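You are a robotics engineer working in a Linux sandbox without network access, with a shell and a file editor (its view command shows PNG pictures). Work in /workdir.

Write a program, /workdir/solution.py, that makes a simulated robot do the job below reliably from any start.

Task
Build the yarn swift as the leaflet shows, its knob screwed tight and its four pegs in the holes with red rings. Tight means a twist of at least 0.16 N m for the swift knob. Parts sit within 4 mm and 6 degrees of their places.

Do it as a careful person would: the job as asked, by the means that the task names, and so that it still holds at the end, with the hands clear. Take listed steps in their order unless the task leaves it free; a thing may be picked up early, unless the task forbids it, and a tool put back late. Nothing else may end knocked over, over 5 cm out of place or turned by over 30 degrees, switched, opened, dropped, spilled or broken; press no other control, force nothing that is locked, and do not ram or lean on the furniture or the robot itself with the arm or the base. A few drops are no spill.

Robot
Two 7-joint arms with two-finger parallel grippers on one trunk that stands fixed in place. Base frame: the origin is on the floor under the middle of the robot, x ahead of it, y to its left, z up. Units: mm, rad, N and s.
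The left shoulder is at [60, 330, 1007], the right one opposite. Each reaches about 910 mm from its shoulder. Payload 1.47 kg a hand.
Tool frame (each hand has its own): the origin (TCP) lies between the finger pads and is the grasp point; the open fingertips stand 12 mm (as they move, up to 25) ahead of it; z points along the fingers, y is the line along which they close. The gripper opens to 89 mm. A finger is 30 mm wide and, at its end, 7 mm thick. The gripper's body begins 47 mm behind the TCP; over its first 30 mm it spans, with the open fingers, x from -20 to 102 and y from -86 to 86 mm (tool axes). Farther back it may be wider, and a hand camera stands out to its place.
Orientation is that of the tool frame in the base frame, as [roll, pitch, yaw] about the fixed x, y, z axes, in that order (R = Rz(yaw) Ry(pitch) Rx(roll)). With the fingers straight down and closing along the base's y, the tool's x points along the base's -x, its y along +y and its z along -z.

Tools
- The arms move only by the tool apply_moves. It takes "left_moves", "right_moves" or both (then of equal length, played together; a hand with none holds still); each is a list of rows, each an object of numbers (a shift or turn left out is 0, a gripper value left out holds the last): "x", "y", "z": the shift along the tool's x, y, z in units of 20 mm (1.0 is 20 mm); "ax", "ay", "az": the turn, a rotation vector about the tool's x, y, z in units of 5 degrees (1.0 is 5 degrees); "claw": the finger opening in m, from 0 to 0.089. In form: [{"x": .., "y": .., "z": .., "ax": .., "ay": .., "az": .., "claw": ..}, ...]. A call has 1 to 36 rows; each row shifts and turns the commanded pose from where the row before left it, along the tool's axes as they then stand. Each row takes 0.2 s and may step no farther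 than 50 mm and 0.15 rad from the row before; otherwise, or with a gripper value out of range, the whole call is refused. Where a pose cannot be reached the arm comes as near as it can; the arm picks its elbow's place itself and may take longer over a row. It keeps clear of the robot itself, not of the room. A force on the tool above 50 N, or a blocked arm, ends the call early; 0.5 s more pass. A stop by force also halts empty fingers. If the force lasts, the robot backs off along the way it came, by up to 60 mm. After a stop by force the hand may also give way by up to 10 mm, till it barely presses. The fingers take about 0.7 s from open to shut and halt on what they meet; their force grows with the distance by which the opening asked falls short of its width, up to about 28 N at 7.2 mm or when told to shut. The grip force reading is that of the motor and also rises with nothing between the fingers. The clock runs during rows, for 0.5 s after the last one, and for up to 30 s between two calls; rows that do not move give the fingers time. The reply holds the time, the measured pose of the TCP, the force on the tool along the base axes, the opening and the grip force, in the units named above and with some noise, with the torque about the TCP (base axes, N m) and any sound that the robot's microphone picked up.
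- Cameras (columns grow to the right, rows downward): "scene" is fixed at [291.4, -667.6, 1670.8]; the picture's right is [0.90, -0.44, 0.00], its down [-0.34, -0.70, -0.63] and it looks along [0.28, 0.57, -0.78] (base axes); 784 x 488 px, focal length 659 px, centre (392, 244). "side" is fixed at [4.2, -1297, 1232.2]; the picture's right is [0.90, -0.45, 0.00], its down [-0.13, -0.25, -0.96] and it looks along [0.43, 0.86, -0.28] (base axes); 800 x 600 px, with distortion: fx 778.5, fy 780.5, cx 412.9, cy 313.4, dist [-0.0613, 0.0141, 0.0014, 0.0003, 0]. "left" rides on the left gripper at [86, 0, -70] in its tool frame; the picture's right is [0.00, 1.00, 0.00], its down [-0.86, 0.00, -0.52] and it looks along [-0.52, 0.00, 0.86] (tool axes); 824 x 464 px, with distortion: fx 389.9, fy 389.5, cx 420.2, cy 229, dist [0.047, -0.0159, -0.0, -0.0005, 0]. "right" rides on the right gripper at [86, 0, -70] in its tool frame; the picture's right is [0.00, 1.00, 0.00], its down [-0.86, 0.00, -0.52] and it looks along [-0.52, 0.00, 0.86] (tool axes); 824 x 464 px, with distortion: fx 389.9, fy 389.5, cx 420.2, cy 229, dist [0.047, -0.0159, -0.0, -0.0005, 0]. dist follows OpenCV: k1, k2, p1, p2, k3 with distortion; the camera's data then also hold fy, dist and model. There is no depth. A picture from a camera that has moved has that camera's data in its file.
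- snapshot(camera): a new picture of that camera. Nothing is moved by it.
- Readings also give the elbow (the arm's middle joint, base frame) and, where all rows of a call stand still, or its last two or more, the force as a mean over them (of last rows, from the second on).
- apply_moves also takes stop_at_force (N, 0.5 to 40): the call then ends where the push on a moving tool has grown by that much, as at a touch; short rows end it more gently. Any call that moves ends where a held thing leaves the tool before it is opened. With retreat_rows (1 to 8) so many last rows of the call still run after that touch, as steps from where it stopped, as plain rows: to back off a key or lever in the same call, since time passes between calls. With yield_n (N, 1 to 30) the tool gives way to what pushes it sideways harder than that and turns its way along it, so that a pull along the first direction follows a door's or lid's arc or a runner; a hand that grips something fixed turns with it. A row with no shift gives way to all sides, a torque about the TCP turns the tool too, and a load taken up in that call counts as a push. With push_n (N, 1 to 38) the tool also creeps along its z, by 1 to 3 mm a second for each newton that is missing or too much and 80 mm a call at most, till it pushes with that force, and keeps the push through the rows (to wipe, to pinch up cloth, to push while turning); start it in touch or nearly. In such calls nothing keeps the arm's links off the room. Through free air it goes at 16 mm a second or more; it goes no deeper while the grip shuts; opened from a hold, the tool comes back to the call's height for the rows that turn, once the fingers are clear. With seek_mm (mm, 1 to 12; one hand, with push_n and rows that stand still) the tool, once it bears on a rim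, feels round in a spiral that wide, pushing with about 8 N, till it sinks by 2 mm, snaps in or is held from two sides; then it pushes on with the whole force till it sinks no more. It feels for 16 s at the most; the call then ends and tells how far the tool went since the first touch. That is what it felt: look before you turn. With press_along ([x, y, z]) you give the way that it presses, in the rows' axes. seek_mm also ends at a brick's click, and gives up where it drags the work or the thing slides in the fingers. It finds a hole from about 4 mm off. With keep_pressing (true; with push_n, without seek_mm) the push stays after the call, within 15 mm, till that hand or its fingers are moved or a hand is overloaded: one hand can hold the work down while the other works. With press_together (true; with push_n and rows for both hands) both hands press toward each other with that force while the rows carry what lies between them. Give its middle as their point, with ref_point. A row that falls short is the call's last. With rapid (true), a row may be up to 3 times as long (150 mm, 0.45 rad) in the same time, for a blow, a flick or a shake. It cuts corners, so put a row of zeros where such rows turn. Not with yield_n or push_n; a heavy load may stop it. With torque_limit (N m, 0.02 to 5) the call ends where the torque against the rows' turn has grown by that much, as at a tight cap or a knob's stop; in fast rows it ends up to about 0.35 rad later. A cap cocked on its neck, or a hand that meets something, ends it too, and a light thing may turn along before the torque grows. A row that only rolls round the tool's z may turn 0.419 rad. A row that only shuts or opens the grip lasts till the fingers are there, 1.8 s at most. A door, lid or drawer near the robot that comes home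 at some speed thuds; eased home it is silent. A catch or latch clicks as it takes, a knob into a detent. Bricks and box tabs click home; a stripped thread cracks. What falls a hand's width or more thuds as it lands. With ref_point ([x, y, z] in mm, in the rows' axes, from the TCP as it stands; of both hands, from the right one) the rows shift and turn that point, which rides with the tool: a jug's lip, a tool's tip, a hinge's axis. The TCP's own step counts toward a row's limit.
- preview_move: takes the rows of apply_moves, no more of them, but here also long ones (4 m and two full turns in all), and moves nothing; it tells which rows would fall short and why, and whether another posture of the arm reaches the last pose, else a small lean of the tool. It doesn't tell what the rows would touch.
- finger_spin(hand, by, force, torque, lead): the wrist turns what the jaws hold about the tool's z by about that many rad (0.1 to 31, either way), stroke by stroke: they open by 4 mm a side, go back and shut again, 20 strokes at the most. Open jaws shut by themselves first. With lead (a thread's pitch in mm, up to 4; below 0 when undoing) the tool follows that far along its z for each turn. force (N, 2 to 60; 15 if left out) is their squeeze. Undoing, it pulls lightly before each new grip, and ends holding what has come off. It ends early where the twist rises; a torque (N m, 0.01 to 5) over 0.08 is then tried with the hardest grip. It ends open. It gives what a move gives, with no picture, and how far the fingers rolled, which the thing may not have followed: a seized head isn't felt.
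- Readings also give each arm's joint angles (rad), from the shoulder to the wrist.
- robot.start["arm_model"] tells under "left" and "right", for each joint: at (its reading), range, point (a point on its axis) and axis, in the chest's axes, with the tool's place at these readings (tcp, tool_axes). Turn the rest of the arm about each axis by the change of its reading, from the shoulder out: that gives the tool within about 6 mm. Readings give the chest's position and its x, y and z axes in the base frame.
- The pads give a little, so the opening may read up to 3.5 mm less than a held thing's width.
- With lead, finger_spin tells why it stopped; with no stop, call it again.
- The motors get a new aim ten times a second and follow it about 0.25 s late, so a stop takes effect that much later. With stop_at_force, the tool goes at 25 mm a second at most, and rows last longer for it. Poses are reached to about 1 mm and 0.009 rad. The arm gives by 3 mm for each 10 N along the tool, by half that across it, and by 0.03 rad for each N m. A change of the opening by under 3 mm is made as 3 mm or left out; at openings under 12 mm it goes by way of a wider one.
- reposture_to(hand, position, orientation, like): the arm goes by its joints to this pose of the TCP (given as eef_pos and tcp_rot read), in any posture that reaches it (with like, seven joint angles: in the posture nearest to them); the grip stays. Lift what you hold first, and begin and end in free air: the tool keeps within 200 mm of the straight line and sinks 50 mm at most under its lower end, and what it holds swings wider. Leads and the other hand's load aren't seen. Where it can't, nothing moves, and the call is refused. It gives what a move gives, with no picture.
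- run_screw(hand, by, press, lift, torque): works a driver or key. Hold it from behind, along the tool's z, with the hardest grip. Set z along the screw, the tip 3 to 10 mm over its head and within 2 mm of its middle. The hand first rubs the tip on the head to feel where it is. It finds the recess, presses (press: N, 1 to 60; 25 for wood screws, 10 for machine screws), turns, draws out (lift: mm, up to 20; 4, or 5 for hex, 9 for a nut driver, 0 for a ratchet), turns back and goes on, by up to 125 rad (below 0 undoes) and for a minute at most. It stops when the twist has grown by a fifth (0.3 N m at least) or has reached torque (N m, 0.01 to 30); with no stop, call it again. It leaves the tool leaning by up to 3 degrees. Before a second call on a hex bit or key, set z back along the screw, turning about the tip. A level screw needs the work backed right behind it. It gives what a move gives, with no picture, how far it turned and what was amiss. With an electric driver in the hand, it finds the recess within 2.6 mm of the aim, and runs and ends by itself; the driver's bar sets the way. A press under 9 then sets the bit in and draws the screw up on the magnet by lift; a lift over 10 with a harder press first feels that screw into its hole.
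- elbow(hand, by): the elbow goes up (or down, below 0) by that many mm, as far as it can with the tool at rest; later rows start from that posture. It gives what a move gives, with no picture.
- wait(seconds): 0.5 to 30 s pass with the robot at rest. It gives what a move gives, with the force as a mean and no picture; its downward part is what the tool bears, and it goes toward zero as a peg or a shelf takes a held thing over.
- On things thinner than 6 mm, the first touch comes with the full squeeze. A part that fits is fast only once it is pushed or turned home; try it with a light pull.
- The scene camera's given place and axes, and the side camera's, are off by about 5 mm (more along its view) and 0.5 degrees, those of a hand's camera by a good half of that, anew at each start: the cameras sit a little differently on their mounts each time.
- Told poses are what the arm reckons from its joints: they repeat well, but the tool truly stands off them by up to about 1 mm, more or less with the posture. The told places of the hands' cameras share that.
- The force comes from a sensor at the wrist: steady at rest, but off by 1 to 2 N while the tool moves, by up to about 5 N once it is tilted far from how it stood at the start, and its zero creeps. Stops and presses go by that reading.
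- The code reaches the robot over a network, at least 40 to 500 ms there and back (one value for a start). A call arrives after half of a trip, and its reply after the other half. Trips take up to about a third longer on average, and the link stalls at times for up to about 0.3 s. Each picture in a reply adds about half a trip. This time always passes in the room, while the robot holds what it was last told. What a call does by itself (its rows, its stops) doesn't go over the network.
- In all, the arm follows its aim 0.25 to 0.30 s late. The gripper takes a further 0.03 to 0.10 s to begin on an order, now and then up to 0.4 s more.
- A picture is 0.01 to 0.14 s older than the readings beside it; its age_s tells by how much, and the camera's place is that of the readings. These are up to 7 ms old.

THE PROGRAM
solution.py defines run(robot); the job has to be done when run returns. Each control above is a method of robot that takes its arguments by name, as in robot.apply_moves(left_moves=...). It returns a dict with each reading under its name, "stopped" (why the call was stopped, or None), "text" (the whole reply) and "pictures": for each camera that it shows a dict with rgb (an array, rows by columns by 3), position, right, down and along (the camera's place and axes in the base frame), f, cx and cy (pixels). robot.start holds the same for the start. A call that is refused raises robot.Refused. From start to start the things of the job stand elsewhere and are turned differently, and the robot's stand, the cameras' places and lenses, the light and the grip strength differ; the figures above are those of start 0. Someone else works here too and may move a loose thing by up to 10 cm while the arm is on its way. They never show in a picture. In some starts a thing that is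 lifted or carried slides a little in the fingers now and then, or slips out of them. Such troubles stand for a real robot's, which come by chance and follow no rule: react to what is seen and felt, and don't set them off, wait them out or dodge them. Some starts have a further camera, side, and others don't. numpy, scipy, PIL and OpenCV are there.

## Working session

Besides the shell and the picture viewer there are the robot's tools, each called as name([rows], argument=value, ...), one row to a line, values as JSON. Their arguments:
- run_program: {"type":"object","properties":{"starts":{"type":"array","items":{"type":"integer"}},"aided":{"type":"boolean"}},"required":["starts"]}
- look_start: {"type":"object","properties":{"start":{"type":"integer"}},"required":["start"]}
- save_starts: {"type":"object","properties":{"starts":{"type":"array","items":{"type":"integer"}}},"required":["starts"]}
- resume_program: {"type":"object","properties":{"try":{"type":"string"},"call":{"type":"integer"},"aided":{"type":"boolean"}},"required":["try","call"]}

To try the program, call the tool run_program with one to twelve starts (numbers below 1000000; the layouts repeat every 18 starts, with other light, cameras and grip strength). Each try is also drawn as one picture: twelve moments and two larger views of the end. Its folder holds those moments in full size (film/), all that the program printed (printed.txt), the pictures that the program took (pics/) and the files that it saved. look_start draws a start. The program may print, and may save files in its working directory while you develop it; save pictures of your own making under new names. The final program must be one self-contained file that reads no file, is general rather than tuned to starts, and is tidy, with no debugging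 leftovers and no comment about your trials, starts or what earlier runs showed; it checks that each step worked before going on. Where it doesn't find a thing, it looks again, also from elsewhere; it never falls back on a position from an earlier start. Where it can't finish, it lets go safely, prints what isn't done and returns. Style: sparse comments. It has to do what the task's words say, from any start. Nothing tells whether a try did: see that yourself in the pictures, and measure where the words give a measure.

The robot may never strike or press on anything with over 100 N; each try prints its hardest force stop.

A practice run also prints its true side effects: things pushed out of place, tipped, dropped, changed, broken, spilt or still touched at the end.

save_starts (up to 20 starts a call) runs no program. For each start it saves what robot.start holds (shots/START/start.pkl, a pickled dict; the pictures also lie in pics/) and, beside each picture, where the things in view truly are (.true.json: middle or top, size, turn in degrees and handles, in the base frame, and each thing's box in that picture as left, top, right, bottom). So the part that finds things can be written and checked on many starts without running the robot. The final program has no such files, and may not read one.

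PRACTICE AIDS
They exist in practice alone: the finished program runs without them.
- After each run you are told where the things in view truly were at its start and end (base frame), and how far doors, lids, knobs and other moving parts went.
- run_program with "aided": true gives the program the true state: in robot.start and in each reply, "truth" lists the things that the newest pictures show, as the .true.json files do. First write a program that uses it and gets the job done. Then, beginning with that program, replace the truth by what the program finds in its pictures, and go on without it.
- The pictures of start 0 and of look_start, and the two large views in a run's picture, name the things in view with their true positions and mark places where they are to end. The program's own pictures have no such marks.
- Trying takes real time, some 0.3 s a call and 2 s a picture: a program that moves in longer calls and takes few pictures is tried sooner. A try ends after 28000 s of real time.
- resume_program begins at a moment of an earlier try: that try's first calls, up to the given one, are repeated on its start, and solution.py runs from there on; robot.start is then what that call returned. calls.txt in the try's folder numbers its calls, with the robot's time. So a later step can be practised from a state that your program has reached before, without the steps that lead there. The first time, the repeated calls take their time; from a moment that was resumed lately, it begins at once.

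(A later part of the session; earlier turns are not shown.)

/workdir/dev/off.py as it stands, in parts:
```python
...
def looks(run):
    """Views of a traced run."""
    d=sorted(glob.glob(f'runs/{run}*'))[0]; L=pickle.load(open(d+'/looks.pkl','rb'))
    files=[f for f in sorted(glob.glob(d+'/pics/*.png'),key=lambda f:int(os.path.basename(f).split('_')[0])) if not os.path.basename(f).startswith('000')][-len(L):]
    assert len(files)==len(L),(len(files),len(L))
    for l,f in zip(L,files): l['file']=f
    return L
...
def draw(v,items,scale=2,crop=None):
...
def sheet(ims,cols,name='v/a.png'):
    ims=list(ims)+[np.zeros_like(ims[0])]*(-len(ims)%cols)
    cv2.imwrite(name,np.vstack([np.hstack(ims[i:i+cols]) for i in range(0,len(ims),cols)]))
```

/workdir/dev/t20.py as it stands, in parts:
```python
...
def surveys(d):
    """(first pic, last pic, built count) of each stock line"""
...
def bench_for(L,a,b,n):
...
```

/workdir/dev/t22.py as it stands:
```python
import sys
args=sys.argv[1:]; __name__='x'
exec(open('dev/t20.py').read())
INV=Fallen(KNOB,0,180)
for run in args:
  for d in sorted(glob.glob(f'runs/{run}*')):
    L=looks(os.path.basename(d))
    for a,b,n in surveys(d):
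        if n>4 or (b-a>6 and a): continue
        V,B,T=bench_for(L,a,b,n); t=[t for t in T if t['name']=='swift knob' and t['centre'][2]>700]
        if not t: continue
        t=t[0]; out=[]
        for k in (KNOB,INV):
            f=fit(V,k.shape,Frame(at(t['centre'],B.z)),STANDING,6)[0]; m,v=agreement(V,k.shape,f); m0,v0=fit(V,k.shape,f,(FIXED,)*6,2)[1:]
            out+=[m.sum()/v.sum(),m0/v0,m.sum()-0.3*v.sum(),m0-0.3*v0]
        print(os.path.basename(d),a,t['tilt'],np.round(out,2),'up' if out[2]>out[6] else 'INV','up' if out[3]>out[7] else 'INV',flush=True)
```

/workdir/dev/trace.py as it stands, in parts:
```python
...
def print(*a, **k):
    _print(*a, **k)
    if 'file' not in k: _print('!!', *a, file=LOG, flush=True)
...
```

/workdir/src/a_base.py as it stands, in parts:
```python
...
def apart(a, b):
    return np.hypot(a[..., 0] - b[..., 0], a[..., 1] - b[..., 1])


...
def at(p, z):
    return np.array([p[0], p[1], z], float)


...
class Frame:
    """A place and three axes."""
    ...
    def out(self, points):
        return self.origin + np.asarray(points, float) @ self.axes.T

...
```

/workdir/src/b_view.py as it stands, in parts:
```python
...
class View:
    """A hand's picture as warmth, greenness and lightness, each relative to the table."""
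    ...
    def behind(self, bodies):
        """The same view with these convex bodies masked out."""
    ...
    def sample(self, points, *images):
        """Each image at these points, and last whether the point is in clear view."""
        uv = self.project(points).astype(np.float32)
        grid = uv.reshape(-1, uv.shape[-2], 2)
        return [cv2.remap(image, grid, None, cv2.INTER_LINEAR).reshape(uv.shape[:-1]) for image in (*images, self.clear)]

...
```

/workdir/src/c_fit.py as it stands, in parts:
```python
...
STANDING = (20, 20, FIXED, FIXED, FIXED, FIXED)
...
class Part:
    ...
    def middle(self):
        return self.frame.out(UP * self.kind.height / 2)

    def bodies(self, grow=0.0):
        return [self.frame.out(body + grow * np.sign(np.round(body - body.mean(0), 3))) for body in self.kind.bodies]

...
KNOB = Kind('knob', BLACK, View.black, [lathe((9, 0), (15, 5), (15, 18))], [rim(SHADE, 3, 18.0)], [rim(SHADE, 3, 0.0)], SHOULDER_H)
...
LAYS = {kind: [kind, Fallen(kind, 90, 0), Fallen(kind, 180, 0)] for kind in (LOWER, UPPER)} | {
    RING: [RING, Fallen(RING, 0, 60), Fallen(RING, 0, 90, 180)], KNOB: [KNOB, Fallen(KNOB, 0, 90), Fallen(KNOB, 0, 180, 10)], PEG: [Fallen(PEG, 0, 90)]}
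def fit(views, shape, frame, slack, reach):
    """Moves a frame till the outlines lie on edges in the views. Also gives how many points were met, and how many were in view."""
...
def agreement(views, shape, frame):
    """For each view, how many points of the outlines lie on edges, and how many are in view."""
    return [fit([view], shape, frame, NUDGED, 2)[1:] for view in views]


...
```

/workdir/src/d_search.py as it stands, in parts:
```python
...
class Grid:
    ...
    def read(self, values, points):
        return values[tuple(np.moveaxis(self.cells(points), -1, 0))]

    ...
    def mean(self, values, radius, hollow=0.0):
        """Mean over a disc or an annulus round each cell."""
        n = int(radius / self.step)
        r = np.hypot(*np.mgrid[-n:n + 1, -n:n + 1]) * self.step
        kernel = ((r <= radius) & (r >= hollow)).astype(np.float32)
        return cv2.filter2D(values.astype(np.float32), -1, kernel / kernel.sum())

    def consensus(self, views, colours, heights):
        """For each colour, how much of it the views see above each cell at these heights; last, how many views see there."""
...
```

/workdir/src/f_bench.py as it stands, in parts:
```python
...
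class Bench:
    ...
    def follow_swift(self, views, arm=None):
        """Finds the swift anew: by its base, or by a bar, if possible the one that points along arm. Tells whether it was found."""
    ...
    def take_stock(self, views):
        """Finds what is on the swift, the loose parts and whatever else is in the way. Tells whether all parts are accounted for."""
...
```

```bash
cd /workdir && grep -n "stock\|!!" runs/042_start15/trace.txt | cut -c1-260; cat runs/042_start15/printed.txt | cut -c1-300; time python3 dev/t22.py 042 039
```

```text
82:= stock 12 1 [('upper arm', [569.0, -356.0, 730.0], 11), ('lower arm', [561.0, 208.0, 730.0], 176), ('bearing ring', [438.0, -266.0, 728.0], 0), ('knob', [402.0, 19.0, 729.0], 0), ('peg', [599.0, -225.0, 783.0], 0), ('peg', [632.0, 94.0, 783.0], 0), ('peg',
101:!! DROP bearing ring [ 447.9 -248.8  807.3  -33.6   -0.     0. ]
103:!! Setback: dropped on purpose.
162:= stock 6 1 [('lower arm', [561.0, 208.0, 730.0], 176), ('upper arm', [569.0, -356.0, 730.0], 11), ('bearing ring', [454.0, -243.0, 728.0], 0), ('knob', [402.0, 18.0, 729.0], 0), ('peg', [599.0, -225.0, 783.0], 0), ('peg', [631.0, 94.0, 783.0], 0), ('peg',
179:!! DROP bearing ring [ 523.3 -123.7  841.   -67.7   -0.    -0. ]
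181:!! Setback: dropped on purpose.
285:= stock 6 1 [('lower arm', [561.0, 207.0, 730.0], 176), ('upper arm', [569.0, -356.0, 730.0], 11), ('bearing ring', [468.0, -217.0, 728.0], 0), ('peg', [599.0, -225.0, 783.0], 0), ('peg', [632.0, 94.0, 783.0], 0), ('peg', [537.0, -240.0, 783.0], 0), ('peg'
432:!! Setback: the knob is not between the fingers.
522:= stock 6 4 [('peg', [599.0, -225.0, 783.0], 0), ('peg', [632.0, 94.0, 783.0], 0), ('peg', [537.0, -240.0, 783.0], 0), ('peg', [695.0, 105.0, 783.0], 0), ('knob', [402.0, 17.0, 729.0], 0)]
539:!! DROP knob [426.5   2.7 832.5  38.7  -0.    0. ]
541:!! Setback: dropped on purpose.
589:= stock 6 4 [('knob', [428.0, 4.0, 729.0], 0), ('peg', [599.0, -225.0, 783.0], 0), ('peg', [632.0, 94.0, 783.0], 0), ('peg', [537.0, -240.0, 783.0], 0), ('peg', [695.0, 105.0, 783.0], 0)]
606:!! DROP knob [ 469.9  -21.7  831.8 -106.     0.     0. ]
608:!! Setback: dropped on purpose.
699:= stock 6 4 [('peg', [632.0, 94.0, 783.0], 0), ('peg', [599.0, -225.0, 783.0], 0), ('peg', [537.0, -240.0, 783.0], 0), ('peg', [694.0, 105.0, 783.0], 0), ('knob/2', [349.0, -126.0, 729.0], 0)]
722:!! Setback: the knob had to be turned over.
815:= stock 6 4 [('peg', [632.0, 94.0, 783.0], 0), ('peg', [599.0, -225.0, 783.0], 0), ('peg', [537.0, -240.0, 783.0], 0), ('peg', [695.0, 105.0, 783.0], 0), ('knob/1', [398.0, 18.0, 735.0], 50)]
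840:!! Setback: the knob had to be turned over.
888:= stock 6 4 [('knob', [400.0, 13.0, 729.0], 0), ('peg', [632.0, 94.0, 783.0], 0), ('peg', [599.0, -225.0, 783.0], 0), ('peg', [537.0, -240.0, 783.0], 0), ('peg', [695.0, 105.0, 783.0], 0)]
DROP bearing ring right [ 447.9 -248.8  807.3  -33.6   -0.     0. ]
Setback: dropped on purpose.
  truth [('bearing ring', [453.0, -243.0, 728.0], 175.0, 0)] found [('bearing ring', [454.0, -243.0, 728.0], 0, 0)]
DROP bearing ring left [ 523.3 -123.7  841.   -67.7   -0.    -0. ]
Setback: dropped on purpose.
  truth [('bearing ring', [468.0, -218.0, 728.0], 55.0, 180)] found [('bearing ring', [468.0, -217.0, 728.0], 0, 0), ('knob/2', [400.0, 20.0, 729.0], 0, 0)]
Setback: the knob is not between the fingers.
  truth [('bearing ring', [554.0, -72.0, 758.0], -125.0, 180)] found []
DROP knob right [426.5   2.7 832.5  38.7  -0.    0. ]
Setback: dropped on purpose.
  truth [('swift knob', [427.0, 2.0, 729.0], 59.0, 0)] found [('knob', [428.0, 4.0, 729.0], 0, 0)]
DROP knob left [ 469.9  -21.7  831.8 -106.     0.     0. ]
Setback: dropped on purpose.
  truth [('swift knob', [349.0, -126.0, 729.0], 174.0, 180)] found [('knob/2', [349.0, -126.0, 729.0], 0, 0)]
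Setback: the knob had to be turned over.
  truth [('swift knob', [397.0, 16.0, 736.0], -38.0, 90)] found [('knob/1', [398.0, 18.0, 735.0], 50, 0)]
Setback: the knob had to be turned over.
  truth [('swift knob', [399.0, 12.0, 729.0], -60.0, 0)] found [('knob', [400.0, 13.0, 729.0], 0, 0)]
enoughTraceback (most recent call last):
  File "/workdir/dev/t22.py", line 14, in <module>
    f=fit(V,k.shape,Frame(at(t['centre'],B.z)),STANDING,6)[0]; m,v=agreement(V,k.shape,f); m0,v0=fit(V,k.shape,f,(FIXED,)*6,2)[1:]
                                                               ^^^
ValueError: too many values to unpack (expected 2)

real	0m1.160s
user	0m1.136s
sys	0m0.136s
```

```bash
cd /workdir && sed -n 240,286p runs/042_start15/trace.txt | cut -c1-200 | grep -n "knob" -A1 | head -80; cat > dev/t22.py <<'E'
import sys
args=sys.argv[1:]; __name__='x'
exec(open('dev/t20.py').read())
INV=LAYS[KNOB][2]
for run in args:
  for d in sorted(glob.glob(f'runs/{run}*')):
    try: L=looks(os.path.basename(d))
    except Exception as e: continue
    for a,b,n in surveys(d):
        if n>4 or (b-a>6 and a): continue
        V,B,T=bench_for(L,a,b,n); t=[t for t in T if t['name']=='swift knob' and t['centre'][2]>700]
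        if not t: continue
        t=t[0]; out=[]
        for k in (KNOB,INV):
            f,m0,v0=fit(V,k.shape,Frame(at(t['centre'],B.z)),STANDING,6); ag=np.array(agreement(V,k.shape,f))
            out+=[m0/max(v0,1),m0-0.3*v0,v0,np.max(ag[:,0]/(ag[:,1]+15))]
        print(os.path.basename(d),a,b-a,t['tilt'],np.round(t['centre']),np.round(out,2),'up' if out[1]>out[5] else 'INV',flush=True)
E
time python3 dev/t22.py 042 041 040 039
```

```text
2:    fit knob 6 [ 479.9 -514.3  720.3] 0.0 moved [ 3.9 -1.3 -0. ] lean 0.0 52/188
3:    fit knob 6 [ 812.4 -548.8  720.3] -0.0 moved [-2.6 -5.8  0. ] lean 0.0 27/61
4:    fit knob 6 [ 699.  -455.5  720.3] 0.0 moved [ 1.   0.5 -0. ] lean 0.0 47/208
5:    fit knob/1 6 [405.2  16.7 720.3] -4.5 moved [ 7.2 -4.3 -0. ] lean 0.0 70/247
6:    fit knob/1 6 [402.5  14.8 720.3] 65.0 moved [-1.2 -7.6 -0. ] lean 0.0 57/186
7:    fit knob/1 6 [403.7  11.9 720.3] 94.0 moved [-9.1 -5.7 -0.1] lean 0.0 111/216
8-      agree  0.48 45 111/220
9:    fit knob/1 6 [405.   13.7 720.3] 131.8 moved [-10.1   0.2  -0. ] lean 0.0 88/212
10:    fit knob/1 6 [404.1  16.4 720.3] 159.4 moved [-6.1  4.6 -0. ] lean 0.0 39/210
11:    fit knob/1 6 [406.4  21.9 720.3] -140.7 moved [-6.6  5.3 -0. ] lean 0.0 79/163
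12-      agree  0.49 32 82/165
13:    fit knob/1 6 [404.4  12.5 720.3] -78.7 moved [ 8.5  6.4 -0. ] lean 0.0 97/215
14-      agree  0.48 42 104/208
15:    fit knob/1 6 [401.5  17.  720.3] -48.5 moved [ 5.3 -0.4 -0. ] lean 0.0 65/199
16:    fit knob/2 6 [400.2  19.6 720.3] 0.0 moved [ 2.2 -1.4 -0. ] lean 0.0 141/230
17-      agree  0.73 110 180/232
18:    fit knob/1 6 [ 476.4 -510.8  720.3] 2.2 moved [ 0.4  2.2 -0. ] lean 0.0 43/164
19:    fit knob/1 6 [ 477.7 -512.8  720.3] 73.9 moved [ 1.3 -1.1  0. ] lean 0.0 44/193
20:    fit knob/1 6 [ 479.4 -513.1  720.4] 83.5 moved [-0.1 -3.4  0. ] lean 0.0 46/193
21:    fit knob/1 6 [ 480.1 -511.7  720.4] 153.2 moved [-1.9 -3.8  0. ] lean 0.0 37/139
22:    fit knob/1 6 [ 481.3 -510.6  720.3] -178.2 moved [-5.3 -2.4  0. ] lean 0.0 45/169
23:    fit knob/1 6 [ 476.9 -507.9  720.4] -106.9 moved [-4.2 -3.   0. ] lean 0.0 44/192
24:    fit knob/1 6 [ 480.9 -508.4  720.3] -97.4 moved [-4.6  4.9  0. ] lean 0.0 49/196
25:    fit knob/1 6 [ 478.3 -508.   720.3] -86.2 moved [-1.9  5.1 -0. ] lean 0.0 41/165
26:    fit knob/2 6 [ 479.6 -519.2  720.3] 0.0 moved [ 3.6 -6.2  0. ] lean 0.0 55/193
27:    fit knob/1 6 [ 807.7 -545.3  720.3] -30.2 moved [-7.3 -2.3 -0. ] lean 0.0 25/80
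28:    fit knob/1 6 [ 813.5 -548.1  720.3] 67.0 moved [-4.6 -2.6  0. ] lean 0.0 21/67
29:    fit knob/1 6 [ 809.5 -548.   720.3] 101.5 moved [-5.   5.5 -0. ] lean 0.0 26/88
30:    fit knob/1 6 [ 812.3 -548.   720.3] 144.8 moved [-1.6  5.4 -0. ] lean 0.0 28/75
31:    fit knob/1 6 [ 811.9 -548.   720.3] 150.8 moved [ 3.1  5.  -0. ] lean 0.0 26/73
32:    fit knob/1 6 [ 815.  -543.8  720.3] -120.3 moved [0.6 0.6 0. ] lean 0.0 25/67
33:    fit knob/1 6 [ 813.7 -542.9  720.3] -105.4 moved [-0.1 -1.3 -0. ] lean 0.0 26/68
34:    fit knob/1 6 [ 807.9 -545.2  720.3] -33.5 moved [-3.5 -6.6 -0. ] lean 0.0 28/79
35:    fit knob/2 6 [ 814.8 -553.6  720.3] 0.0 moved [ -0.2 -10.6   0. ] lean 0.0 29/59
36-      agree  0.36 11 28/58
37:    fit knob/1 6 [ 700.2 -456.9  720.3] -4.9 moved [ 2.2 -0.9 -0. ] lean 0.0 46/160
38:    fit knob/1 6 [ 700.4 -455.1  720.4] 50.6 moved [ 2.3 -1.1  0. ] lean 0.0 44/184
39:    fit knob/1 6 [ 697.3 -453.2  720.4] 88.2 moved [2.8 0.7 0. ] lean 0.0 67/184
40:    fit knob/1 6 [ 698.  -453.3  720.4] 94.7 moved [ 1.9 -1.9  0. ] lean 0.0 60/184
41:    fit knob/1 6 [ 702.8 -455.1  720.3] -165.2 moved [-4.8 -0.9 -0. ] lean 0.0 49/160
42:    fit knob/1 6 [ 700.5 -451.6  720.4] -141.3 moved [-4.9 -1.4  0. ] lean 0.0 46/184
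43:    fit knob/1 6 [ 698.1 -451.9  720.3] -88.9 moved [-4.1  0.1 -0. ] lean 0.0 59/184
44:    fit knob/1 6 [ 698.  -451.9  720.3] -87.9 moved [-2.9  2.9 -0. ] lean 0.0 57/184
45:    fit knob/2 6 [ 702.3 -458.7  720.3] 0.0 moved [ 4.3 -2.7  0. ] lean 0.0 57/208
46-= stock 6 1 [('lower arm', [561.0, 207.0, 730.0], 176), ('upper arm', [569.0, -356.0, 730.0], 11), ('bearing ring', [468.0, -217.0, 728.0], 0), ('peg', [599.0, -225.0, 783.0], 0), ('peg', [632.0, 94.0
042_start11 0 12 0 [389.  59. 729.] [  0.82 206.2  396.     0.82   0.54  99.5  415.     0.73] up
042_start11 14 6 0 [389.  59. 729.] [  0.83  66.5  125.     0.84   0.53  28.1  123.     0.7 ] up
042_start11 22 6 0 [389.  59. 729.] [  0.79  59.   120.     0.84   0.55  33.   130.     0.75] up
042_start11 42 6 0 [415.  39. 729.] [  0.48  37.   210.     0.81   0.39  18.4  212.     0.73] up
042_start11 50 6 0 [405. 115. 729.] [  0.91 127.6  208.     0.84   0.65  72.6  208.     0.69] up
042_start15 0 12 0 [401.  17. 729.] [  0.66 165.5  455.     0.72   0.52 102.1  473.     0.66] up
042_start15 14 6 0 [401.  17. 729.] [  0.62  73.3  229.     0.65   0.54  56.5  235.     0.66] up
042_start15 22 6 0 [401.  17. 729.] [  0.6   68.6  228.     0.73   0.62  74.3  229.     0.73] INV
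042_start15 42 6 0 [401.  17. 729.] [  0.58  62.9  227.     0.69   0.54  55.4  232.     0.67] up
042_start15 50 6 0 [427.   2. 729.] [  0.67 114.9  307.     0.8    0.45  46.4  312.     0.54] up
042_start15 58 6 180 [ 349. -126.  729.] [  0.45  18.9  127.     0.63   0.61  40.   130.     0.63] INV
042_start15 66 6 90 [397.  16. 736.] [  0.42  24.8  214.     0.42   0.45  32.3  219.     0.4 ] INV
042_start15 74 6 0 [399.  12. 729.] [  0.66  83.1  233.     0.66   0.54  58.6  248.     0.64] up
042_start7 0 12 0 [ 596. -191.  729.] [  0.85 367.4  672.     0.87   0.48 122.7  671.     0.75] up
042_start7 14 6 0 [ 596. -191.  729.] [  0.81 237.3  469.     0.86   0.47  80.5  465.     0.72] up
042_start7 22 6 0 [ 596. -191.  729.] [  0.81 238.5  465.     0.85   0.5   91.4  462.     0.79] up
042_start7 42 6 180 [ 607. -216.  729.] [  0.45  79.   520.     0.76   0.67 194.   520.     0.83] INV
042_start7 49 6 180 [ 607. -216.  729.] [  0.48  95.   520.     0.69   0.68 198.   520.     0.74] INV
042_start7 56 6 180 [ 607. -216.  729.] [  0.48  96.   520.     0.71   0.69 201.   520.     0.75] INV
042_start7 63 6 180 [ 607. -216.  729.] [  0.48  91.   520.     0.76   0.71 213.   520.     0.81] INV
042_start7 70 6 180 [ 607. -216.  729.] [  0.45  79.   520.     0.7    0.7  206.   520.     0.76] INV
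042_start8 0 12 0 [ 639. -169.  729.] [  0.6  203.6  688.     0.85   0.46 107.4  692.     0.72] up
042_start8 14 6 0 [ 639. -169.  729.] [  0.66 169.9  477.     0.83   0.45  73.7  481.     0.71] up
042_start8 22 6 0 [ 639. -169.  729.] [  0.66 174.   480.     0.82   0.49  91.1  483.     0.72] up
042_start8 42 6 0 [ 630. -150.  729.] [  0.66 156.1  433.     0.87   0.47  73.5  435.     0.8 ] up
042_start8 50 6 0 [ 548. -136.  729.] [  0.49  85.2  446.     0.82   0.39  39.4  452.     0.62] up
042_start8 58 6 180 [ 488. -123.  729.] [  0.22 -35.3  461.     0.55   0.3   -0.4  478.     0.58] INV
042_start8 64 6 180 [ 488. -123.  729.] [  0.23 -31.4  458.     0.43   0.29  -6.   480.     0.59] INV
042_start8 76 6 180 [ 488. -123.  729.] [  0.21 -43.1  467.     0.45   0.29  -4.2  474.     0.56] INV
041_start10 0 12 0 [ 487. -202.  729.] [  0.84 268.8  494.     0.86   0.48  93.6  508.     0.71] up
041_start10 14 6 0 [ 487. -202.  729.] [  0.82 157.   300.     0.85   0.56  77.4  302.     0.73] up
041_start10 22 6 0 [ 487. -202.  729.] [  0.84 160.9  297.     0.86   0.5   61.7  301.     0.75] up
041_start10 30 6 0 [ 487. -202.  729.] [  0.81 153.3  299.     0.84   0.55  78.   310.     0.75] up
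041_start10 42 6 0 [ 487. -202.  729.] [  0.84 159.2  296.     0.84   0.55  73.3  299.     0.78] up
041_start10 50 6 0 [ 487. -202.  729.] [  0.82 153.5  295.     0.82   0.54  71.3  299.     0.74] up
041_start10 58 6 0 [ 487. -202.  729.] [  0.8  148.2  296.     0.86   0.55  75.   300.     0.71] up
041_start10 66 6 0 [ 487. -202.  729.] [  0.84 161.6  298.     0.86   0.52  67.5  305.     0.71] up
041_start10 78 6 0 [ 487. -202.  729.] [  0.79 145.5  295.     0.83   0.52  65.3  299.     0.71] up
041_start10 89 6 0 [ 487. -202.  729.] [  0.84 159.5  295.     0.84   0.55  75.3  299.     0.76] up
041_start10 100 6 0 [ 487. -202.  729.] [  0.68 111.5  295.     0.79   0.55  73.6  298.     0.57] up
041_start10 120 6 0 [ 487. -101.  729.] [  0.84 295.1  543.     0.84   0.48  98.7  561.     0.72] up
041_start11 0 12 0 [389.  59. 729.] [  0.86 219.4  392.     0.86   0.53  96.9  417.     0.7 ] up
041_start11 14 6 0 [389.  59. 729.] [  0.73  50.6  118.     0.82   0.54  31.3  129.     0.72] up
041_start11 22 6 0 [389.  59. 729.] [  0.82  67.7  131.     0.84   0.59  36.6  128.     0.75] up
041_start11 29 6 0 [389.  59. 729.] [  0.68  44.9  117.     0.85   0.56  34.   130.     0.71] up
041_start11 36 6 0 [389.  59. 729.] [  0.72  51.1  123.     0.87   0.55  32.3  129.     0.74] up
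041_start11 43 6 0 [389.  59. 729.] [  0.87  70.8  124.     0.86   0.59  36.6  128.     0.76] up
041_start13 0 12 0 [ 559. -107.  729.] [  0.71 331.6  818.     0.87   0.42  99.4  832.     0.75] up
041_start13 14 6 0 [ 559. -107.  729.] [  0.73 216.1  503.     0.85   0.47  89.   510.     0.75] up
041_start13 22 6 0 [ 559. -107.  729.] [  0.72 214.5  505.     0.87   0.49  97.4  512.     0.81] up
041_start13 34 6 0 [ 559. -107.  729.] [  0.77 235.1  503.     0.85   0.47  87.   510.     0.8 ] up
041_start13 42 6 0 [ 559. -107.  729.] [  0.73 217.7  501.     0.84   0.45  78.6  508.     0.75] up
041_start13 50 6 0 [ 559. -107.  729.] [  0.72 211.5  505.     0.84   0.43  67.5  515.     0.76] up
041_start15 0 12 0 [401.  17. 729.] [  0.69 173.9  447.     0.73   0.52 100.   460.     0.68] up
041_start15 14 6 0 [401.  17. 729.] [  0.67  85.   230.     0.65   0.57  63.9  237.     0.55] up
041_start15 22 6 0 [401.  17. 729.] [  0.69  87.9  227.     0.69   0.56  59.   230.     0.66] up
041_start15 34 6 0 [401.  17. 729.] [  0.67  81.3  219.     0.67   0.51  47.6  228.     0.65] up
041_start15 49 6 0 [401.  17. 729.] [  0.7   85.5  215.     0.68   0.54  53.8  224.     0.65] up
040_start10 0 12 0 [ 487. -202.  729.] [  0.83 270.9  507.     0.86   0.4   50.6  518.     0.75] up
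040_start10 14 6 0 [ 487. -202.  729.] [  0.79 144.8  294.     0.83   0.5   60.6  298.     0.77] up
040_start10 22 6 0 [ 487. -202.  729.] [  0.78 142.2  296.     0.85   0.49  57.9  297.     0.68] up
040_start10 29 6 0 [ 487. -202.  729.] [  0.83 156.2  296.     0.83   0.52  65.4  302.     0.71] up
040_start10 37 6 0 [ 487. -202.  729.] [  0.83 157.2  296.     0.84   0.51  62.   300.     0.75] up
040_start11 0 12 0 [389.  59. 729.] [  0.85 219.2  396.     0.82   0.49  80.3  419.     0.58] up
040_start11 14 6 0 [389.  59. 729.] [  0.72  50.   120.     0.84   0.54  29.8  124.     0.75] up
040_start11 32 6 0 [389.  59. 729.] [  0.79  54.7  111.     0.87   0.48  23.2  126.     0.76] up
040_start11 50 6 0 [389.  59. 729.] [  0.68  42.   110.     0.82   0.56  32.9  127.     0.64] up
040_start11 68 6 0 [389.  59. 729.] [  0.64  40.6  118.     0.8    0.46  20.9  127.     0.75] up
040_start12 0 12 0 [430.  68. 729.] [  0.66 152.3  419.     0.85   0.44  61.4  432.     0.64] up
040_start12 14 6 0 [430.  68. 729.] [  0.66  75.6  208.     0.84   0.44  29.6  208.     0.66] up
040_start12 22 6 0 [430.  68. 729.] [  0.62  67.6  208.     0.83   0.43  27.6  208.     0.63] up
040_start12 34 6 0 [430.  68. 729.] [  0.69  81.6  208.     0.81   0.43  27.6  208.     0.66] up
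040_start12 42 6 0 [430.  68. 729.] [  0.65  72.6  208.     0.84   0.44  29.6  208.     0.66] up
040_start12 57 6 0 [430.  68. 729.] [  0.61  63.6  208.     0.82   0.47  34.6  208.     0.62] up
040_start12 68 6 0 [430.  68. 729.] [  0.68  78.6  208.     0.83   0.45  30.6  208.     0.64] up
040_start12 86 6 0 [430.  68. 729.] [  0.67  77.6  208.     0.82   0.48  36.6  208.     0.55] up
040_start12 104 6 0 [430.  68. 729.] [  0.65  73.6  208.     0.82   0.45  30.6  208.     0.64] up
040_start13 0 12 0 [ 559. -107.  729.] [  0.74 360.2  816.     0.87   0.45 121.6  828.     0.83] up
040_start13 14 6 0 [ 559. -107.  729.] [  0.77 237.8  504.     0.85   0.46  83.4  512.     0.81] up
040_start13 22 6 0 [ 559. -107.  729.] [  0.78 241.4  502.     0.87   0.48  91.   510.     0.81] up
040_start13 34 6 0 [ 559. -107.  729.] [  0.77 235.7  501.     0.83   0.49  97.9  507.     0.77] up
040_start13 41 6 0 [ 559. -107.  729.] [  0.74 219.1  503.     0.85   0.47  87.4  512.     0.82] up
040_start13 48 6 0 [ 559. -107.  729.] [  0.77 234.1  503.     0.87   0.49  96.6  508.     0.82] up
040_start13 55 6 0 [ 559. -107.  729.] [  0.79 244.   500.     0.85   0.48  91.2  506.     0.74] up
040_start14 0 12 0 [473. -75. 729.] [  0.79 410.7  831.     0.85   0.42 103.4  832.     0.74] up
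040_start14 14 6 0 [473. -75. 729.] [  0.73 225.8  524.     0.85   0.46  86.5  525.     0.73] up
040_start14 22 6 0 [473. -75. 729.] [  0.73 220.5  515.     0.85   0.47  89.   520.     0.71] up
040_start14 34 6 0 [473. -75. 729.] [  0.72 214.4  512.     0.85   0.46  80.1  513.     0.72] up
040_start14 45 6 0 [473. -75. 729.] [  0.75 230.5  515.     0.85   0.49  97.1  513.     0.71] up
040_start14 57 6 0 [473. -75. 729.] [  0.73 224.7  521.     0.86   0.49 101.4  522.     0.73] up
040_start14 68 6 0 [473. -75. 729.] [  0.5  100.1  513.     0.81   0.27 -18.2  524.     0.64] up
040_start15 0 12 0 [401.  17. 729.] [  0.68 170.3  449.     0.7    0.53 106.2  466.     0.66] up
040_start15 14 6 0 [401.  17. 729.] [  0.59  65.2  226.     0.7    0.63  76.3  229.     0.66] INV
040_start15 22 6 0 [401.  17. 729.] [  0.63  75.6  228.     0.67   0.59  67.4  232.     0.66] up
040_start15 30 6 0 [401.  17. 729.] [  0.66  83.3  229.     0.64   0.62  73.4  232.     0.67] up
040_start15 37 6 0 [401.  17. 729.] [  0.6   67.1  223.     0.64   0.57  60.6  228.     0.67] up
real	0m33.789s
user	0m33.366s
sys	0m0.511s
```

```bash
cd /workdir && time python3 dev/t20.py 042 040_start14 2>&1 | cut -c1-250; grep -n "!!" runs/042_start7/trace.txt | head; cat runs/042_start8/printed.txt | cut -c1-250
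```

```text
042_start11 0 12 1 True [] [] 5s
042_start11 14 20 1 True [] [] 2s
042_start11 22 28 1 True [] [] 2s
042_start11 42 48 4 True [] [] 3s
042_start11 50 56 4 True [] [] 2s
042_start11 58 64 4 False ['knob'] [] 3s
042_start11 76 82 4 False ['knob'] [] 3s
042_start11 94 100 4 False ['knob'] [] 3s
042_start15 0 12 1 True [] [] 4s
042_start15 14 20 1 True [] [] 2s
042_start15 22 28 1 True [] ['bearing ring e=1 tilt 0/180 330/437', 'knob/2 e=3 tilt 180/0 138/227'] 4s
042_start15 42 48 4 True [] [] 3s
042_start15 50 56 4 True [] [] 2s
042_start15 58 64 4 True [] ['knob/2 e=0 tilt 180/180 83/129'] 3s
042_start15 66 72 4 True [] ['knob/1 e=3 tilt 90/90 115/171'] 3s
042_start15 74 80 4 True [] [] 1s
042_start7 0 12 1 True [] [] 4s
042_start7 14 20 1 True [] [] 2s
042_start7 22 28 1 True [] [] 2s
042_start7 42 48 4 True [] ['knob/2 e=2 tilt 180/180 377/520'] 3s
042_start7 49 55 4 True [] ['knob/2 e=2 tilt 180/180 345/520'] 3s
042_start7 56 62 4 True [] ['knob/2 e=2 tilt 180/180 354/520'] 3s
042_start7 63 69 4 True [] ['knob/2 e=2 tilt 180/180 367/520'] 3s
042_start7 70 76 4 True [] ['knob/2 e=2 tilt 180/180 364/520'] 3s
042_start8 0 12 1 True [] [] 7s
042_start8 14 20 1 True [] ['bearing ring e=1 tilt 0/180 291/382'] 2s
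042_start8 22 28 1 True [] ['bearing ring e=1 tilt 0/180 340/432'] 2s
042_start8 42 48 4 True [] [] 2s
042_start8 50 56 4 True [] [] 3s
042_start8 58 64 4 True [] ['knob/1 e=406 tilt 90/180 116/208 FALSE [ 619. -507.  736.]'] 3s
042_start8 64 70 4 False ['knob'] [] 3s
042_start8 76 82 4 False ['knob'] [] 3s
040_start14 0 12 1 True [] [] 4s
040_start14 14 20 1 True [] ['bearing ring e=1 tilt 0/180 465/600'] 2s
040_start14 22 28 1 True [] [] 2s
040_start14 34 40 2 True [] ['lower arm/1 e=2 tilt 107/104 669/793'] 5s
040_start14 45 51 2 True [] ['lower arm e=1 tilt 6/6 694/893'] 5s
040_start14 57 63 3 True [] ['peg e=1 tilt 10/10 204/386 w0.92', 'upper arm/2 e=1 tilt 166/165 563/769'] 6s
040_start14 68 74 3 True [] ['knob/1 e=473 tilt 90/0 103/183 FALSE [ 668. -506.  736.]', 'peg e=1 tilt 10/11 267/389 w0.92', 'upper arm/1 e=1 tilt 107/100 440/756'] 7s
93:!! DROP bearing ring [541.8  -7.9 815.2  50.   -0.   -0. ]
95:!! Setback: dropped on purpose.
170:!! DROP bearing ring [534.4  -1.5 796.4 -25.   -0.    0. ]
172:!! Setback: dropped on purpose.
373:!! DROP knob [ 596.4 -145.4  839.8   36.1    0.     0. ]
375:!! Setback: dropped on purpose.
488:!! Setback: the knob is not between the fingers.
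601:!! Setback: the knob is not between the fingers.
715:!! Setback: the knob is not between the fingers.
816:!! Setback: the knob is not between the fingers.
DROP bearing ring right [440.8 -63.1 841.   65.  -10.    0. ]
Setback: dropped on purpose.
  truth [('bearing ring', [443.0, -133.0, 728.0], 138.0, 180)] found [('bearing ring', [443.0, -132.0, 729.0], 0, 0)]
DROP bearing ring right [ 440.5 -113.1  797.8  126.7  -10.     0. ]
Setback: dropped on purpose.
  truth [('bearing ring', [439.0, -116.0, 728.0], 124.0, 180)] found [('bearing ring', [440.0, -115.0, 729.0], 0, 0)]
DROP knob right [ 638.7 -170.   778.7   20.     0.     0. ]
Setback: dropped on purpose.
  truth [('swift knob', [630.0, -150.0, 729.0], -43.0, 0)] found [('knob', [631.0, -149.0, 730.0], 0, 0)]
Setback: the knob is not between the fingers.
  truth [('swift knob', [548.0, -136.0, 729.0], -43.0, 0)] found [('knob', [549.0, -135.0, 730.0], 0, 0)]
DROP knob left [499.2 -78.8 855.1 -44.9   0.    0. ]
Setback: dropped on purpose.
  truth [('swift knob', [488.0, -123.0, 729.0], 3.0, 180)] found [('knob/1', [619.0, -507.0, 736.0], 175, 0)]
Setback: the knob or its seat is out of reach.
  truth [('swift knob', [488.0, -123.0, 729.0], 3.0, 180)] found [('knob/1', [619.0, -507.0, 736.0], 175, 0)]
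Setback: the knob or its seat is out of reach.
  truth [('swift knob', [488.0, -123.0, 729.0], 3.0, 180)] found [('knob/1', [619.0, -506.0, 736.0], 176, 0)]
Setback: the knob or its seat is out of reach.
Not done: knob not on, peg not on, peg not on, peg not on, peg not on, knob not tight
real	2m3.390s
user	2m4.332s
sys	0m1.032s
```

```bash
cd /workdir && cat > dev/t23.py <<'E'
import sys
args=sys.argv[1:]; __name__='x'
exec(open('dev/t20.py').read())
ims=[]
for arg in args:
    run,a,b,n=arg.split(':'); a,b,n=int(a),int(b),int(n)
    L=looks(run); V,B,T=bench_for(L,a,b,n); B.follow_swift(V); B.take_stock(V)
    t=[t for t in T if t['name']=='swift knob'][0]
    parts=[p for p in B.loose if p.kind.upright is KNOB]+[Part(KNOB if t['tilt']<45 else LAYS[KNOB][2],Frame(at(t['centre'],B.z)))]
    for p in parts:
        for v in V:
            ims.append(draw(v,[(p.kind.shape,p.frame)],3,110) if v.sample(p.middle[None,None])[0].any() else np.zeros((220,220,3),np.uint8))
sheet(ims,6)
E
python3 dev/t23.py 042_start8:58:64:4 040_start14:68:74:3
```

```text
(no output)
```

View /workdir/v/a.png

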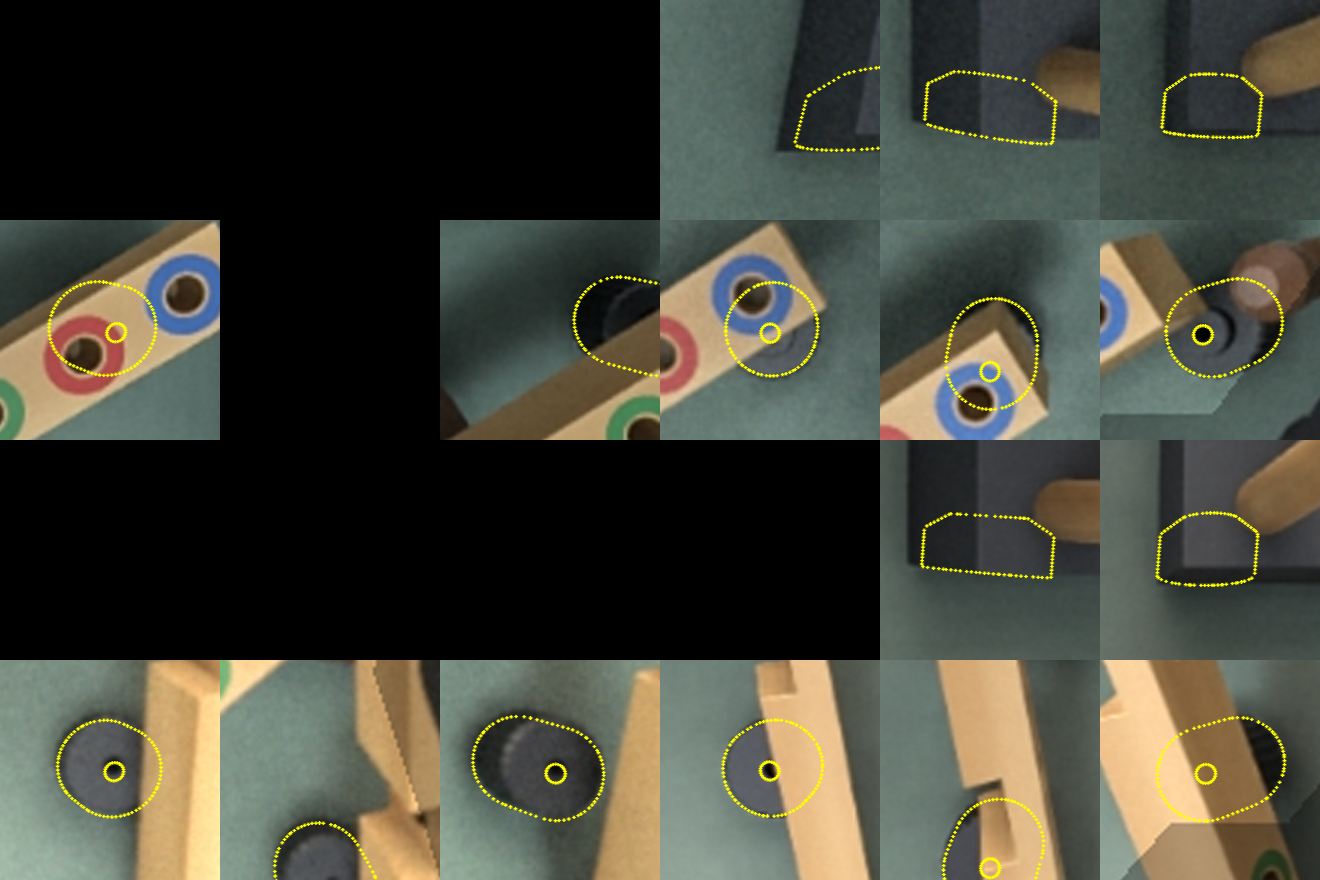

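```bash
cd /workdir && ls runs | wc -l; for d in runs/0*; do if ! grep -q DROP $d/printed.txt 2>/dev/null; then echo "$(basename $d): $(grep -h 'Setback\|Not done\|is built' $d/printed.txt 2>/dev/null | sed 's/Setback: //; s/The swift is built.*/OK/' | tr '\n' '|' | cut -c1-200)"; fi; done | tail -90
```

```text
125
011_start0: 
012_start18: 
012_start19: 
012_start20: 
012_start21: 
012_start22: 
012_start23: 
012_start24: 
012_start25: 
012_start26: 
013_start27: 
013_start28: 
013_start29: 
013_start30: 
013_start31: 
013_start32: 
013_start33: 
013_start34: 
013_start35: 
014_start0: 
015_start0: 
016_start0: 
017_start0: 
018_start0: 
019_start0: 
020_start36: 
021_start36: 
022_start36: 
023_start36: 
024_start37: 
024_start38: 
024_start39: 
024_start40: 
024_start41: 
024_start42: 
025_start41: 
026_start41: 
027_start40: 
027_start41: 
027_start42: 
028_start43: 
028_start44: 
028_start45: 
028_start46: 
028_start47: 
028_start48: 
028_start49: 
028_start50: 
028_start51: 
028_start52: 
028_start53: 
028_start54: 
029_start50: 
030_start50: 
031_start55: 
031_start56: 
031_start57: 
031_start58: 
031_start59: 
031_start60: 
031_start61: 
031_start62: 
031_start63: 
031_start64: 
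031_start65: 
031_start66: 
032_start59: 
033_start42: the upper arm is not in the fingers.|the upper arm is not between the fingers.|the upper arm is not between the fingers.|the peg is not seen in its seat.|the peg is not seen in its seat.|OK|
033_start44: the peg is not seen in its seat.|OK|
033_start50: the peg is not seen in its seat.|OK|
033_start55: the peg is not seen in its seat.|the peg is not seen in its seat.|OK|
033_start59: the upper arm is not between the fingers.|the upper arm does not go down the spindle.|the peg is not seen in its seat.|the peg is not seen in its seat.|OK|
033_start67: the peg is not seen in its seat.|the peg is not seen in its seat.|the peg is not where it was.|the peg is not where it was.|the peg is not where it was.|the left hand does not get through.|Not done: p
034_start44: OK|
034_start59: the bearing ring is not between the fingers.|the lower arm is not in the fingers.|OK|
034_start67: OK|
034_start68: the lower arm is not in the fingers.|OK|
034_start69: the knob is not between the fingers.|the knob is not between the fingers.|the knob is not between the fingers.|the knob is not between the fingers.|the knob is not between the fingers.|Not done: knob 
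034_start70: OK|
035_start44: OK|
035_start50: the bearing ring is not in the fingers.|OK|
035_start69: OK|
035_start71: OK|
035_start72: OK|
035_start73: the upper arm is not between the fingers.|OK|
037_start0: 
037_start3: 
039_start74: OK|
039_start75: OK|
039_start76: OK|
```

```bash
cd /workdir && for d in runs/02[4-9]* runs/03[0-2]*; do echo "$(basename $d): $(grep -v '^ ' $d/printed.txt | tr '\n' '|' | cut -c1-220)"; done; ls runs/031_start55
```

```text
024_start37: The peg is not seen in its seat.|The peg is not seen in its seat.|
024_start38: The peg is not seen in its seat.|
024_start39: The peg is not seen in its seat.|Trouble: the left hand does not get through.|The peg is not seen in its seat.|
024_start40: Trouble: the lower arm is not in the fingers.|Trouble: the lower arm does not go down the spindle.|Trouble: the lower arm does not go down the spindle.|Trouble: the lower arm does not go down the spindle.|
024_start41: Trouble: the bearing ring does not go down the spindle.|Trouble: the upper arm does not go down the spindle.|The upper arm is not seen in its seat.|
024_start42: Trouble: the lower arm is not in the fingers.|Trouble: no lower arm is seen lying about.|Trouble: no lower arm is seen lying about.|Trouble: no lower arm is seen lying about.|
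025_start41: seek3 0.7 -1.3: z814.6 -> [559.9 -74.9 805. ] F[-0.44 -0.2   1.61] 6s z804.8 -> [562.2 -74.6 804.1] F[-0.62 -0.29  2.06] 10s z804.1 -> [557.5 -72.4 804.5] F[-0.26 -0.18  1.7 ] 17s [([591.0, -54.0, 758.0], 0), ([588.0, -5
026_start41: down tcp [560.3 -74.  813.2] d [ 0.1 -0.4  0. ] rot [ 0.41 -0.55  0.  ] F [-0.6 -0.2  0.9] op 27.9 stopped in row 4 (right hand): the force on the tool changed by as much as was asked; the commanded pose now lies on the 
027_start40: The peg is not seen in its seat.|
027_start41: Trouble: the upper arm is not in the fingers.|
027_start42: The peg is not seen in its seat.|
028_start43: The peg is not seen in its seat.|
028_start44: The lower arm is not seen in its seat.|The peg is not seen in its seat.|
028_start45: 
028_start46: 
028_start47: The peg is not seen in its seat.|
028_start48: 
028_start49: 
028_start50: Trouble: the left hand does not get through.|
028_start51: Trouble: the bearing ring is not in the fingers.|
028_start52: Trouble: the lower arm is not in the fingers.|The peg is not seen in its seat.|
028_start53: 
028_start54: The peg is not seen in its seat.|
029_start50: [594.5  -47.7  849.6  -47.5    0.23] -35.23947170241265 [ 3.06 -1.39 -1.57  1.22 -1.4   1.63  0.31] [ 351.   301.1 1060.8]|30 [ 3.06 -1.36 -1.6   1.22 -1.36  1.61  0.31] [ 350.1  299.9 1066. ] [594.5 -47.8 849.6] None ['
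030_start50: park left [ 400.  480. 1040.   -0.    0.] [ 0.54 -0.54 -0.76  2.18 -0.37  1.38 -0.08] [ -23.  421. 1278.] None 5|park right [ 400. -480. 1040.    0.    0.] [ 0.54 -0.54 -0.76  2.18 -0.36  1.39 -0.08] [ -22. -421. 1278.] 
031_start55: Trouble: the upper arm does not go down the spindle.|Trouble: the upper arm does not go down the spindle.|Trouble: the upper arm does not go down the spindle.|Trouble: the upper arm does not go down the spindle.|Trouble:
031_start56: Trouble: the lower arm is not in the fingers.|The peg is not seen in its seat.|
031_start57: 
031_start58: Trouble: the knob is not in the fingers.|
031_start59: Trouble: the knob does not come tight.|Trouble: no knob is seen lying about.|Trouble: no knob is seen lying about.|Trouble: no knob is seen lying about.|Trouble: no knob is seen lying about.|Trouble: no knob is seen lyin
031_start60: 
031_start61: 
031_start62: 
031_start63: 
031_start64: 
031_start65: 
031_start66: 
032_start59: --- off 3.0 sunk [596.5 -50.9 823.9] knob z 74.6 F [-0.2 -0.4  0.4] t 244 stopped in row 4 (right hand): the force on the tool changed by as much as was asked; the commanded pose now lies on the row's line, as far along 
calls.txt
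film
film.png
looks.pkl
pics
printed.txt
solution.py
trace.txt
```

```bash
cd /workdir && cp -r src old/src_v6 && cat dev/ed.py && cat > dev/t24.py <<'E'
import sys
args=sys.argv[1:]; __name__='x'
exec(open('dev/t20.py').read())
for run in args:
  for d in sorted(glob.glob(f'runs/{run}*')):
    try: L=looks(os.path.basename(d))
    except Exception as e: continue
    for a,b,n in surveys(d):
        if n>4 or (b-a>6 and a): continue
        V,B,T=bench_for(L,a,b,n); t=[t for t in T if t['name']=='swift knob' and t['centre'][2]>700]
        if not t: continue
        t=t[0]; g=B.fine; B.follow_swift(V)
        V=[v.behind(b for p in B.parts if p.kind.long for b in p.bodies(2)) for v in V]
        share,bare,count=g.consensus(V,(View.black,View.bare),[B.z+10]); out=[]
        for w in (1,2,3):
            s=g.mean(share,13,6)-g.mean(w*share+0.3*(1-bare)*(count>0.3),31,23); near=apart(g.points,np.array(t['centre']))<25
            far=np.where(near,-1,s); k=np.unravel_index(far.argmax(),far.shape)
            out.append('%.2f/%.2f %s'%(s[near].max(),far.max(),g.points[k][:2].astype(int)))
        print(os.path.basename(d),a,b-a,t['tilt'],np.round(t['centre'][:2]),*out,flush=True)
E
time python3 dev/t24.py 042 040_start14 039 035 | cut -c1-200
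```

```text
def sub(f,a,b):
    f='/workdir/src/'+[x for x in __import__('os').listdir('/workdir/src') if x.startswith(f+'_')][0] if len(f)==1 else f
    s=open(f).read(); assert s.count(a)==1,(f,a,s.count(a)); open(f,'w').write(s.replace(a,b))
042_start11 0 12 0 [389.  59.] 0.97/0.59 [ 476 -516] 0.97/0.49 [ 476 -516] 0.97/0.38 [ 476 -513]
042_start11 14 6 0 [389.  59.] 1.00/0.58 [ 479 -516] 1.00/0.46 [ 479 -516] 1.00/0.34 [ 479 -516]
042_start11 22 6 0 [389.  59.] 1.00/0.58 [ 479 -516] 1.00/0.46 [ 479 -516] 1.00/0.34 [ 479 -516]
042_start11 42 6 0 [415.  39.] 1.00/0.58 [ 479 -516] 1.00/0.47 [ 479 -516] 1.00/0.35 [ 479 -516]
042_start11 50 6 0 [405. 115.] 1.00/0.58 [ 479 -516] 1.00/0.46 [ 479 -516] 1.00/0.34 [ 479 -516]
042_start15 0 12 0 [401.  17.] 0.90/0.58 [ 476 -513] 0.90/0.45 [ 476 -513] 0.90/0.33 [ 476 -513]
042_start15 14 6 0 [401.  17.] 0.97/0.56 [ 479 -513] 0.97/0.41 [ 479 -513] 0.97/0.27 [ 479 -513]
042_start15 22 6 0 [401.  17.] 0.96/0.56 [ 476 -513] 0.96/0.43 [ 476 -513] 0.96/0.29 [ 476 -513]
042_start15 42 6 0 [401.  17.] 0.96/0.56 [ 476 -513] 0.96/0.42 [ 476 -513] 0.96/0.28 [ 476 -513]
042_start15 50 6 0 [427.   2.] 0.98/0.56 [ 476 -513] 0.98/0.42 [ 476 -513] 0.98/0.28 [ 476 -513]
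042_start15 58 6 180 [ 349. -126.] 0.63/0.56 [ 476 -513] 0.38/0.42 [ 476 -513] 0.14/0.29 [ 476 -513]
042_start15 66 6 90 [397.  16.] 0.57/0.56 [ 476 -513] 0.57/0.42 [ 476 -513] 0.57/0.28 [ 476 -513]
042_start15 74 6 0 [399.  12.] 0.97/0.56 [ 479 -513] 0.97/0.42 [ 479 -513] 0.97/0.28 [ 479 -513]
042_start7 0 12 0 [ 596. -191.] 0.95/0.59 [ 620 -573] 0.95/0.43 [ 620 -573] 0.94/0.29 [287 471]
042_start7 14 6 0 [ 596. -191.] 0.99/0.63 [200 294] 0.99/0.62 [200 294] 0.99/0.62 [200 294]
042_start7 22 6 0 [ 596. -191.] 1.00/0.57 [ 620 -576] 1.00/0.44 [287 471] 1.00/0.40 [287 471]
042_start7 42 6 180 [ 607. -216.] 0.70/0.59 [ 620 -573] 0.54/0.55 [200 294] 0.39/0.54 [200 294]
042_start7 49 6 180 [ 607. -216.] 0.71/0.58 [ 620 -573] 0.53/0.52 [200 288] 0.38/0.51 [200 288]
042_start7 56 6 180 [ 607. -216.] 0.71/0.60 [ 620 -573] 0.53/0.59 [200 291] 0.38/0.58 [200 291]
042_start7 63 6 180 [ 607. -216.] 0.70/0.57 [ 620 -573] 0.52/0.53 [200 291] 0.37/0.53 [200 291]
042_start7 70 6 180 [ 607. -216.] 0.71/0.64 [200 294] 0.53/0.63 [200 294] 0.38/0.62 [200 294]
042_start8 0 12 0 [ 639. -169.] 0.91/0.64 [ 476 -564] 0.91/0.58 [ 476 -564] 0.91/0.52 [ 476 -564]
042_start8 14 6 0 [ 639. -169.] 0.99/0.59 [ 620 -576] 0.99/0.45 [ 620 -573] 0.99/0.32 [287 477]
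042_start8 22 6 0 [ 639. -169.] 0.99/0.60 [ 620 -576] 0.99/0.46 [ 620 -573] 0.99/0.33 [ 620 -573]
042_start8 42 6 0 [ 630. -150.] 0.97/0.59 [ 620 -576] 0.97/0.44 [ 620 -573] 0.97/0.30 [ 620 -573]
042_start8 50 6 0 [ 548. -136.] 0.81/0.59 [ 620 -576] 0.80/0.45 [ 620 -573] 0.79/0.32 [ 620 -573]
042_start8 58 6 180 [ 488. -123.] 0.85/0.59 [ 620 -573] 0.85/0.45 [ 620 -573] 0.85/0.31 [ 620 -573]
042_start8 64 6 180 [ 488. -123.] 0.85/0.57 [ 620 -573] 0.85/0.44 [ 620 -573] 0.85/0.32 [287 477]
042_start8 76 6 180 [ 488. -123.] 0.83/0.58 [ 440 -186] 0.83/0.44 [ 620 -573] 0.83/0.30 [ 620 -573]
040_start14 0 12 0 [473. -75.] 0.93/0.61 [ 527 -564] 0.93/0.51 [ 527 -564] 0.93/0.42 [ 527 -564]
040_start14 14 6 0 [473. -75.] 0.94/0.74 [ 536 -564] 0.94/0.71 [ 536 -561] 0.94/0.68 [ 536 -561]
040_start14 22 6 0 [473. -75.] 0.94/0.71 [ 539 -564] 0.94/0.66 [ 539 -564] 0.94/0.63 [ 536 -564]
040_start14 34 6 0 [473. -75.] 0.94/0.72 [ 539 -564] 0.94/0.69 [ 539 -564] 0.94/0.65 [ 539 -564]
040_start14 45 6 0 [473. -75.] 0.96/0.74 [ 536 -561] 0.96/0.71 [ 536 -561] 0.96/0.69 [ 536 -561]
040_start14 57 6 0 [473. -75.] 0.98/0.73 [ 536 -564] 0.98/0.71 [ 536 -564] 0.98/0.69 [ 536 -564]
040_start14 68 6 0 [473. -75.] 0.48/0.72 [ 539 -564] 0.48/0.69 [ 539 -564] 0.48/0.65 [ 539 -564]
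035_start44 0 12 0 [ 639. -169.] 0.93/0.69 [ 476 -567] 0.93/0.68 [ 476 -567] 0.93/0.66 [ 476 -567]
035_start50 0 12 0 [473. -75.] 0.93/0.62 [ 527 -564] 0.93/0.54 [ 527 -564] 0.93/0.46 [ 527 -564]
035_start50 14 6 0 [473. -75.] 0.97/0.72 [ 539 -561] 0.97/0.71 [ 539 -561] 0.97/0.69 [ 539 -561]
035_start69 0 12 0 [401.  17.] 0.94/0.60 [ 476 -513] 0.93/0.49 [ 476 -513] 0.93/0.39 [ 476 -513]
035_start71 0 12 0 [ 640. -431.] 0.98/0.66 [ 476 -567] 0.98/0.62 [ 476 -567] 0.98/0.58 [ 476 -567]
035_start72 0 12 0 [539. -22.] 0.87/0.60 [ 527 -513] 0.87/0.50 [ 527 -513] 0.86/0.40 [ 527 -513]
035_start73 0 12 0 [ 361. -319.] 0.98/0.65 [ 425 -615] 0.98/0.60 [ 425 -615] 0.98/0.55 [ 425 -615]
035_start73 21 6 0 [ 361. -319.] 0.98/0.67 [ 281 -132] 0.98/0.55 [ 284 -135] 0.98/0.46 [ 284 -135]
real	0m19.915s
user	0m19.983s
sys	0m0.411s
```

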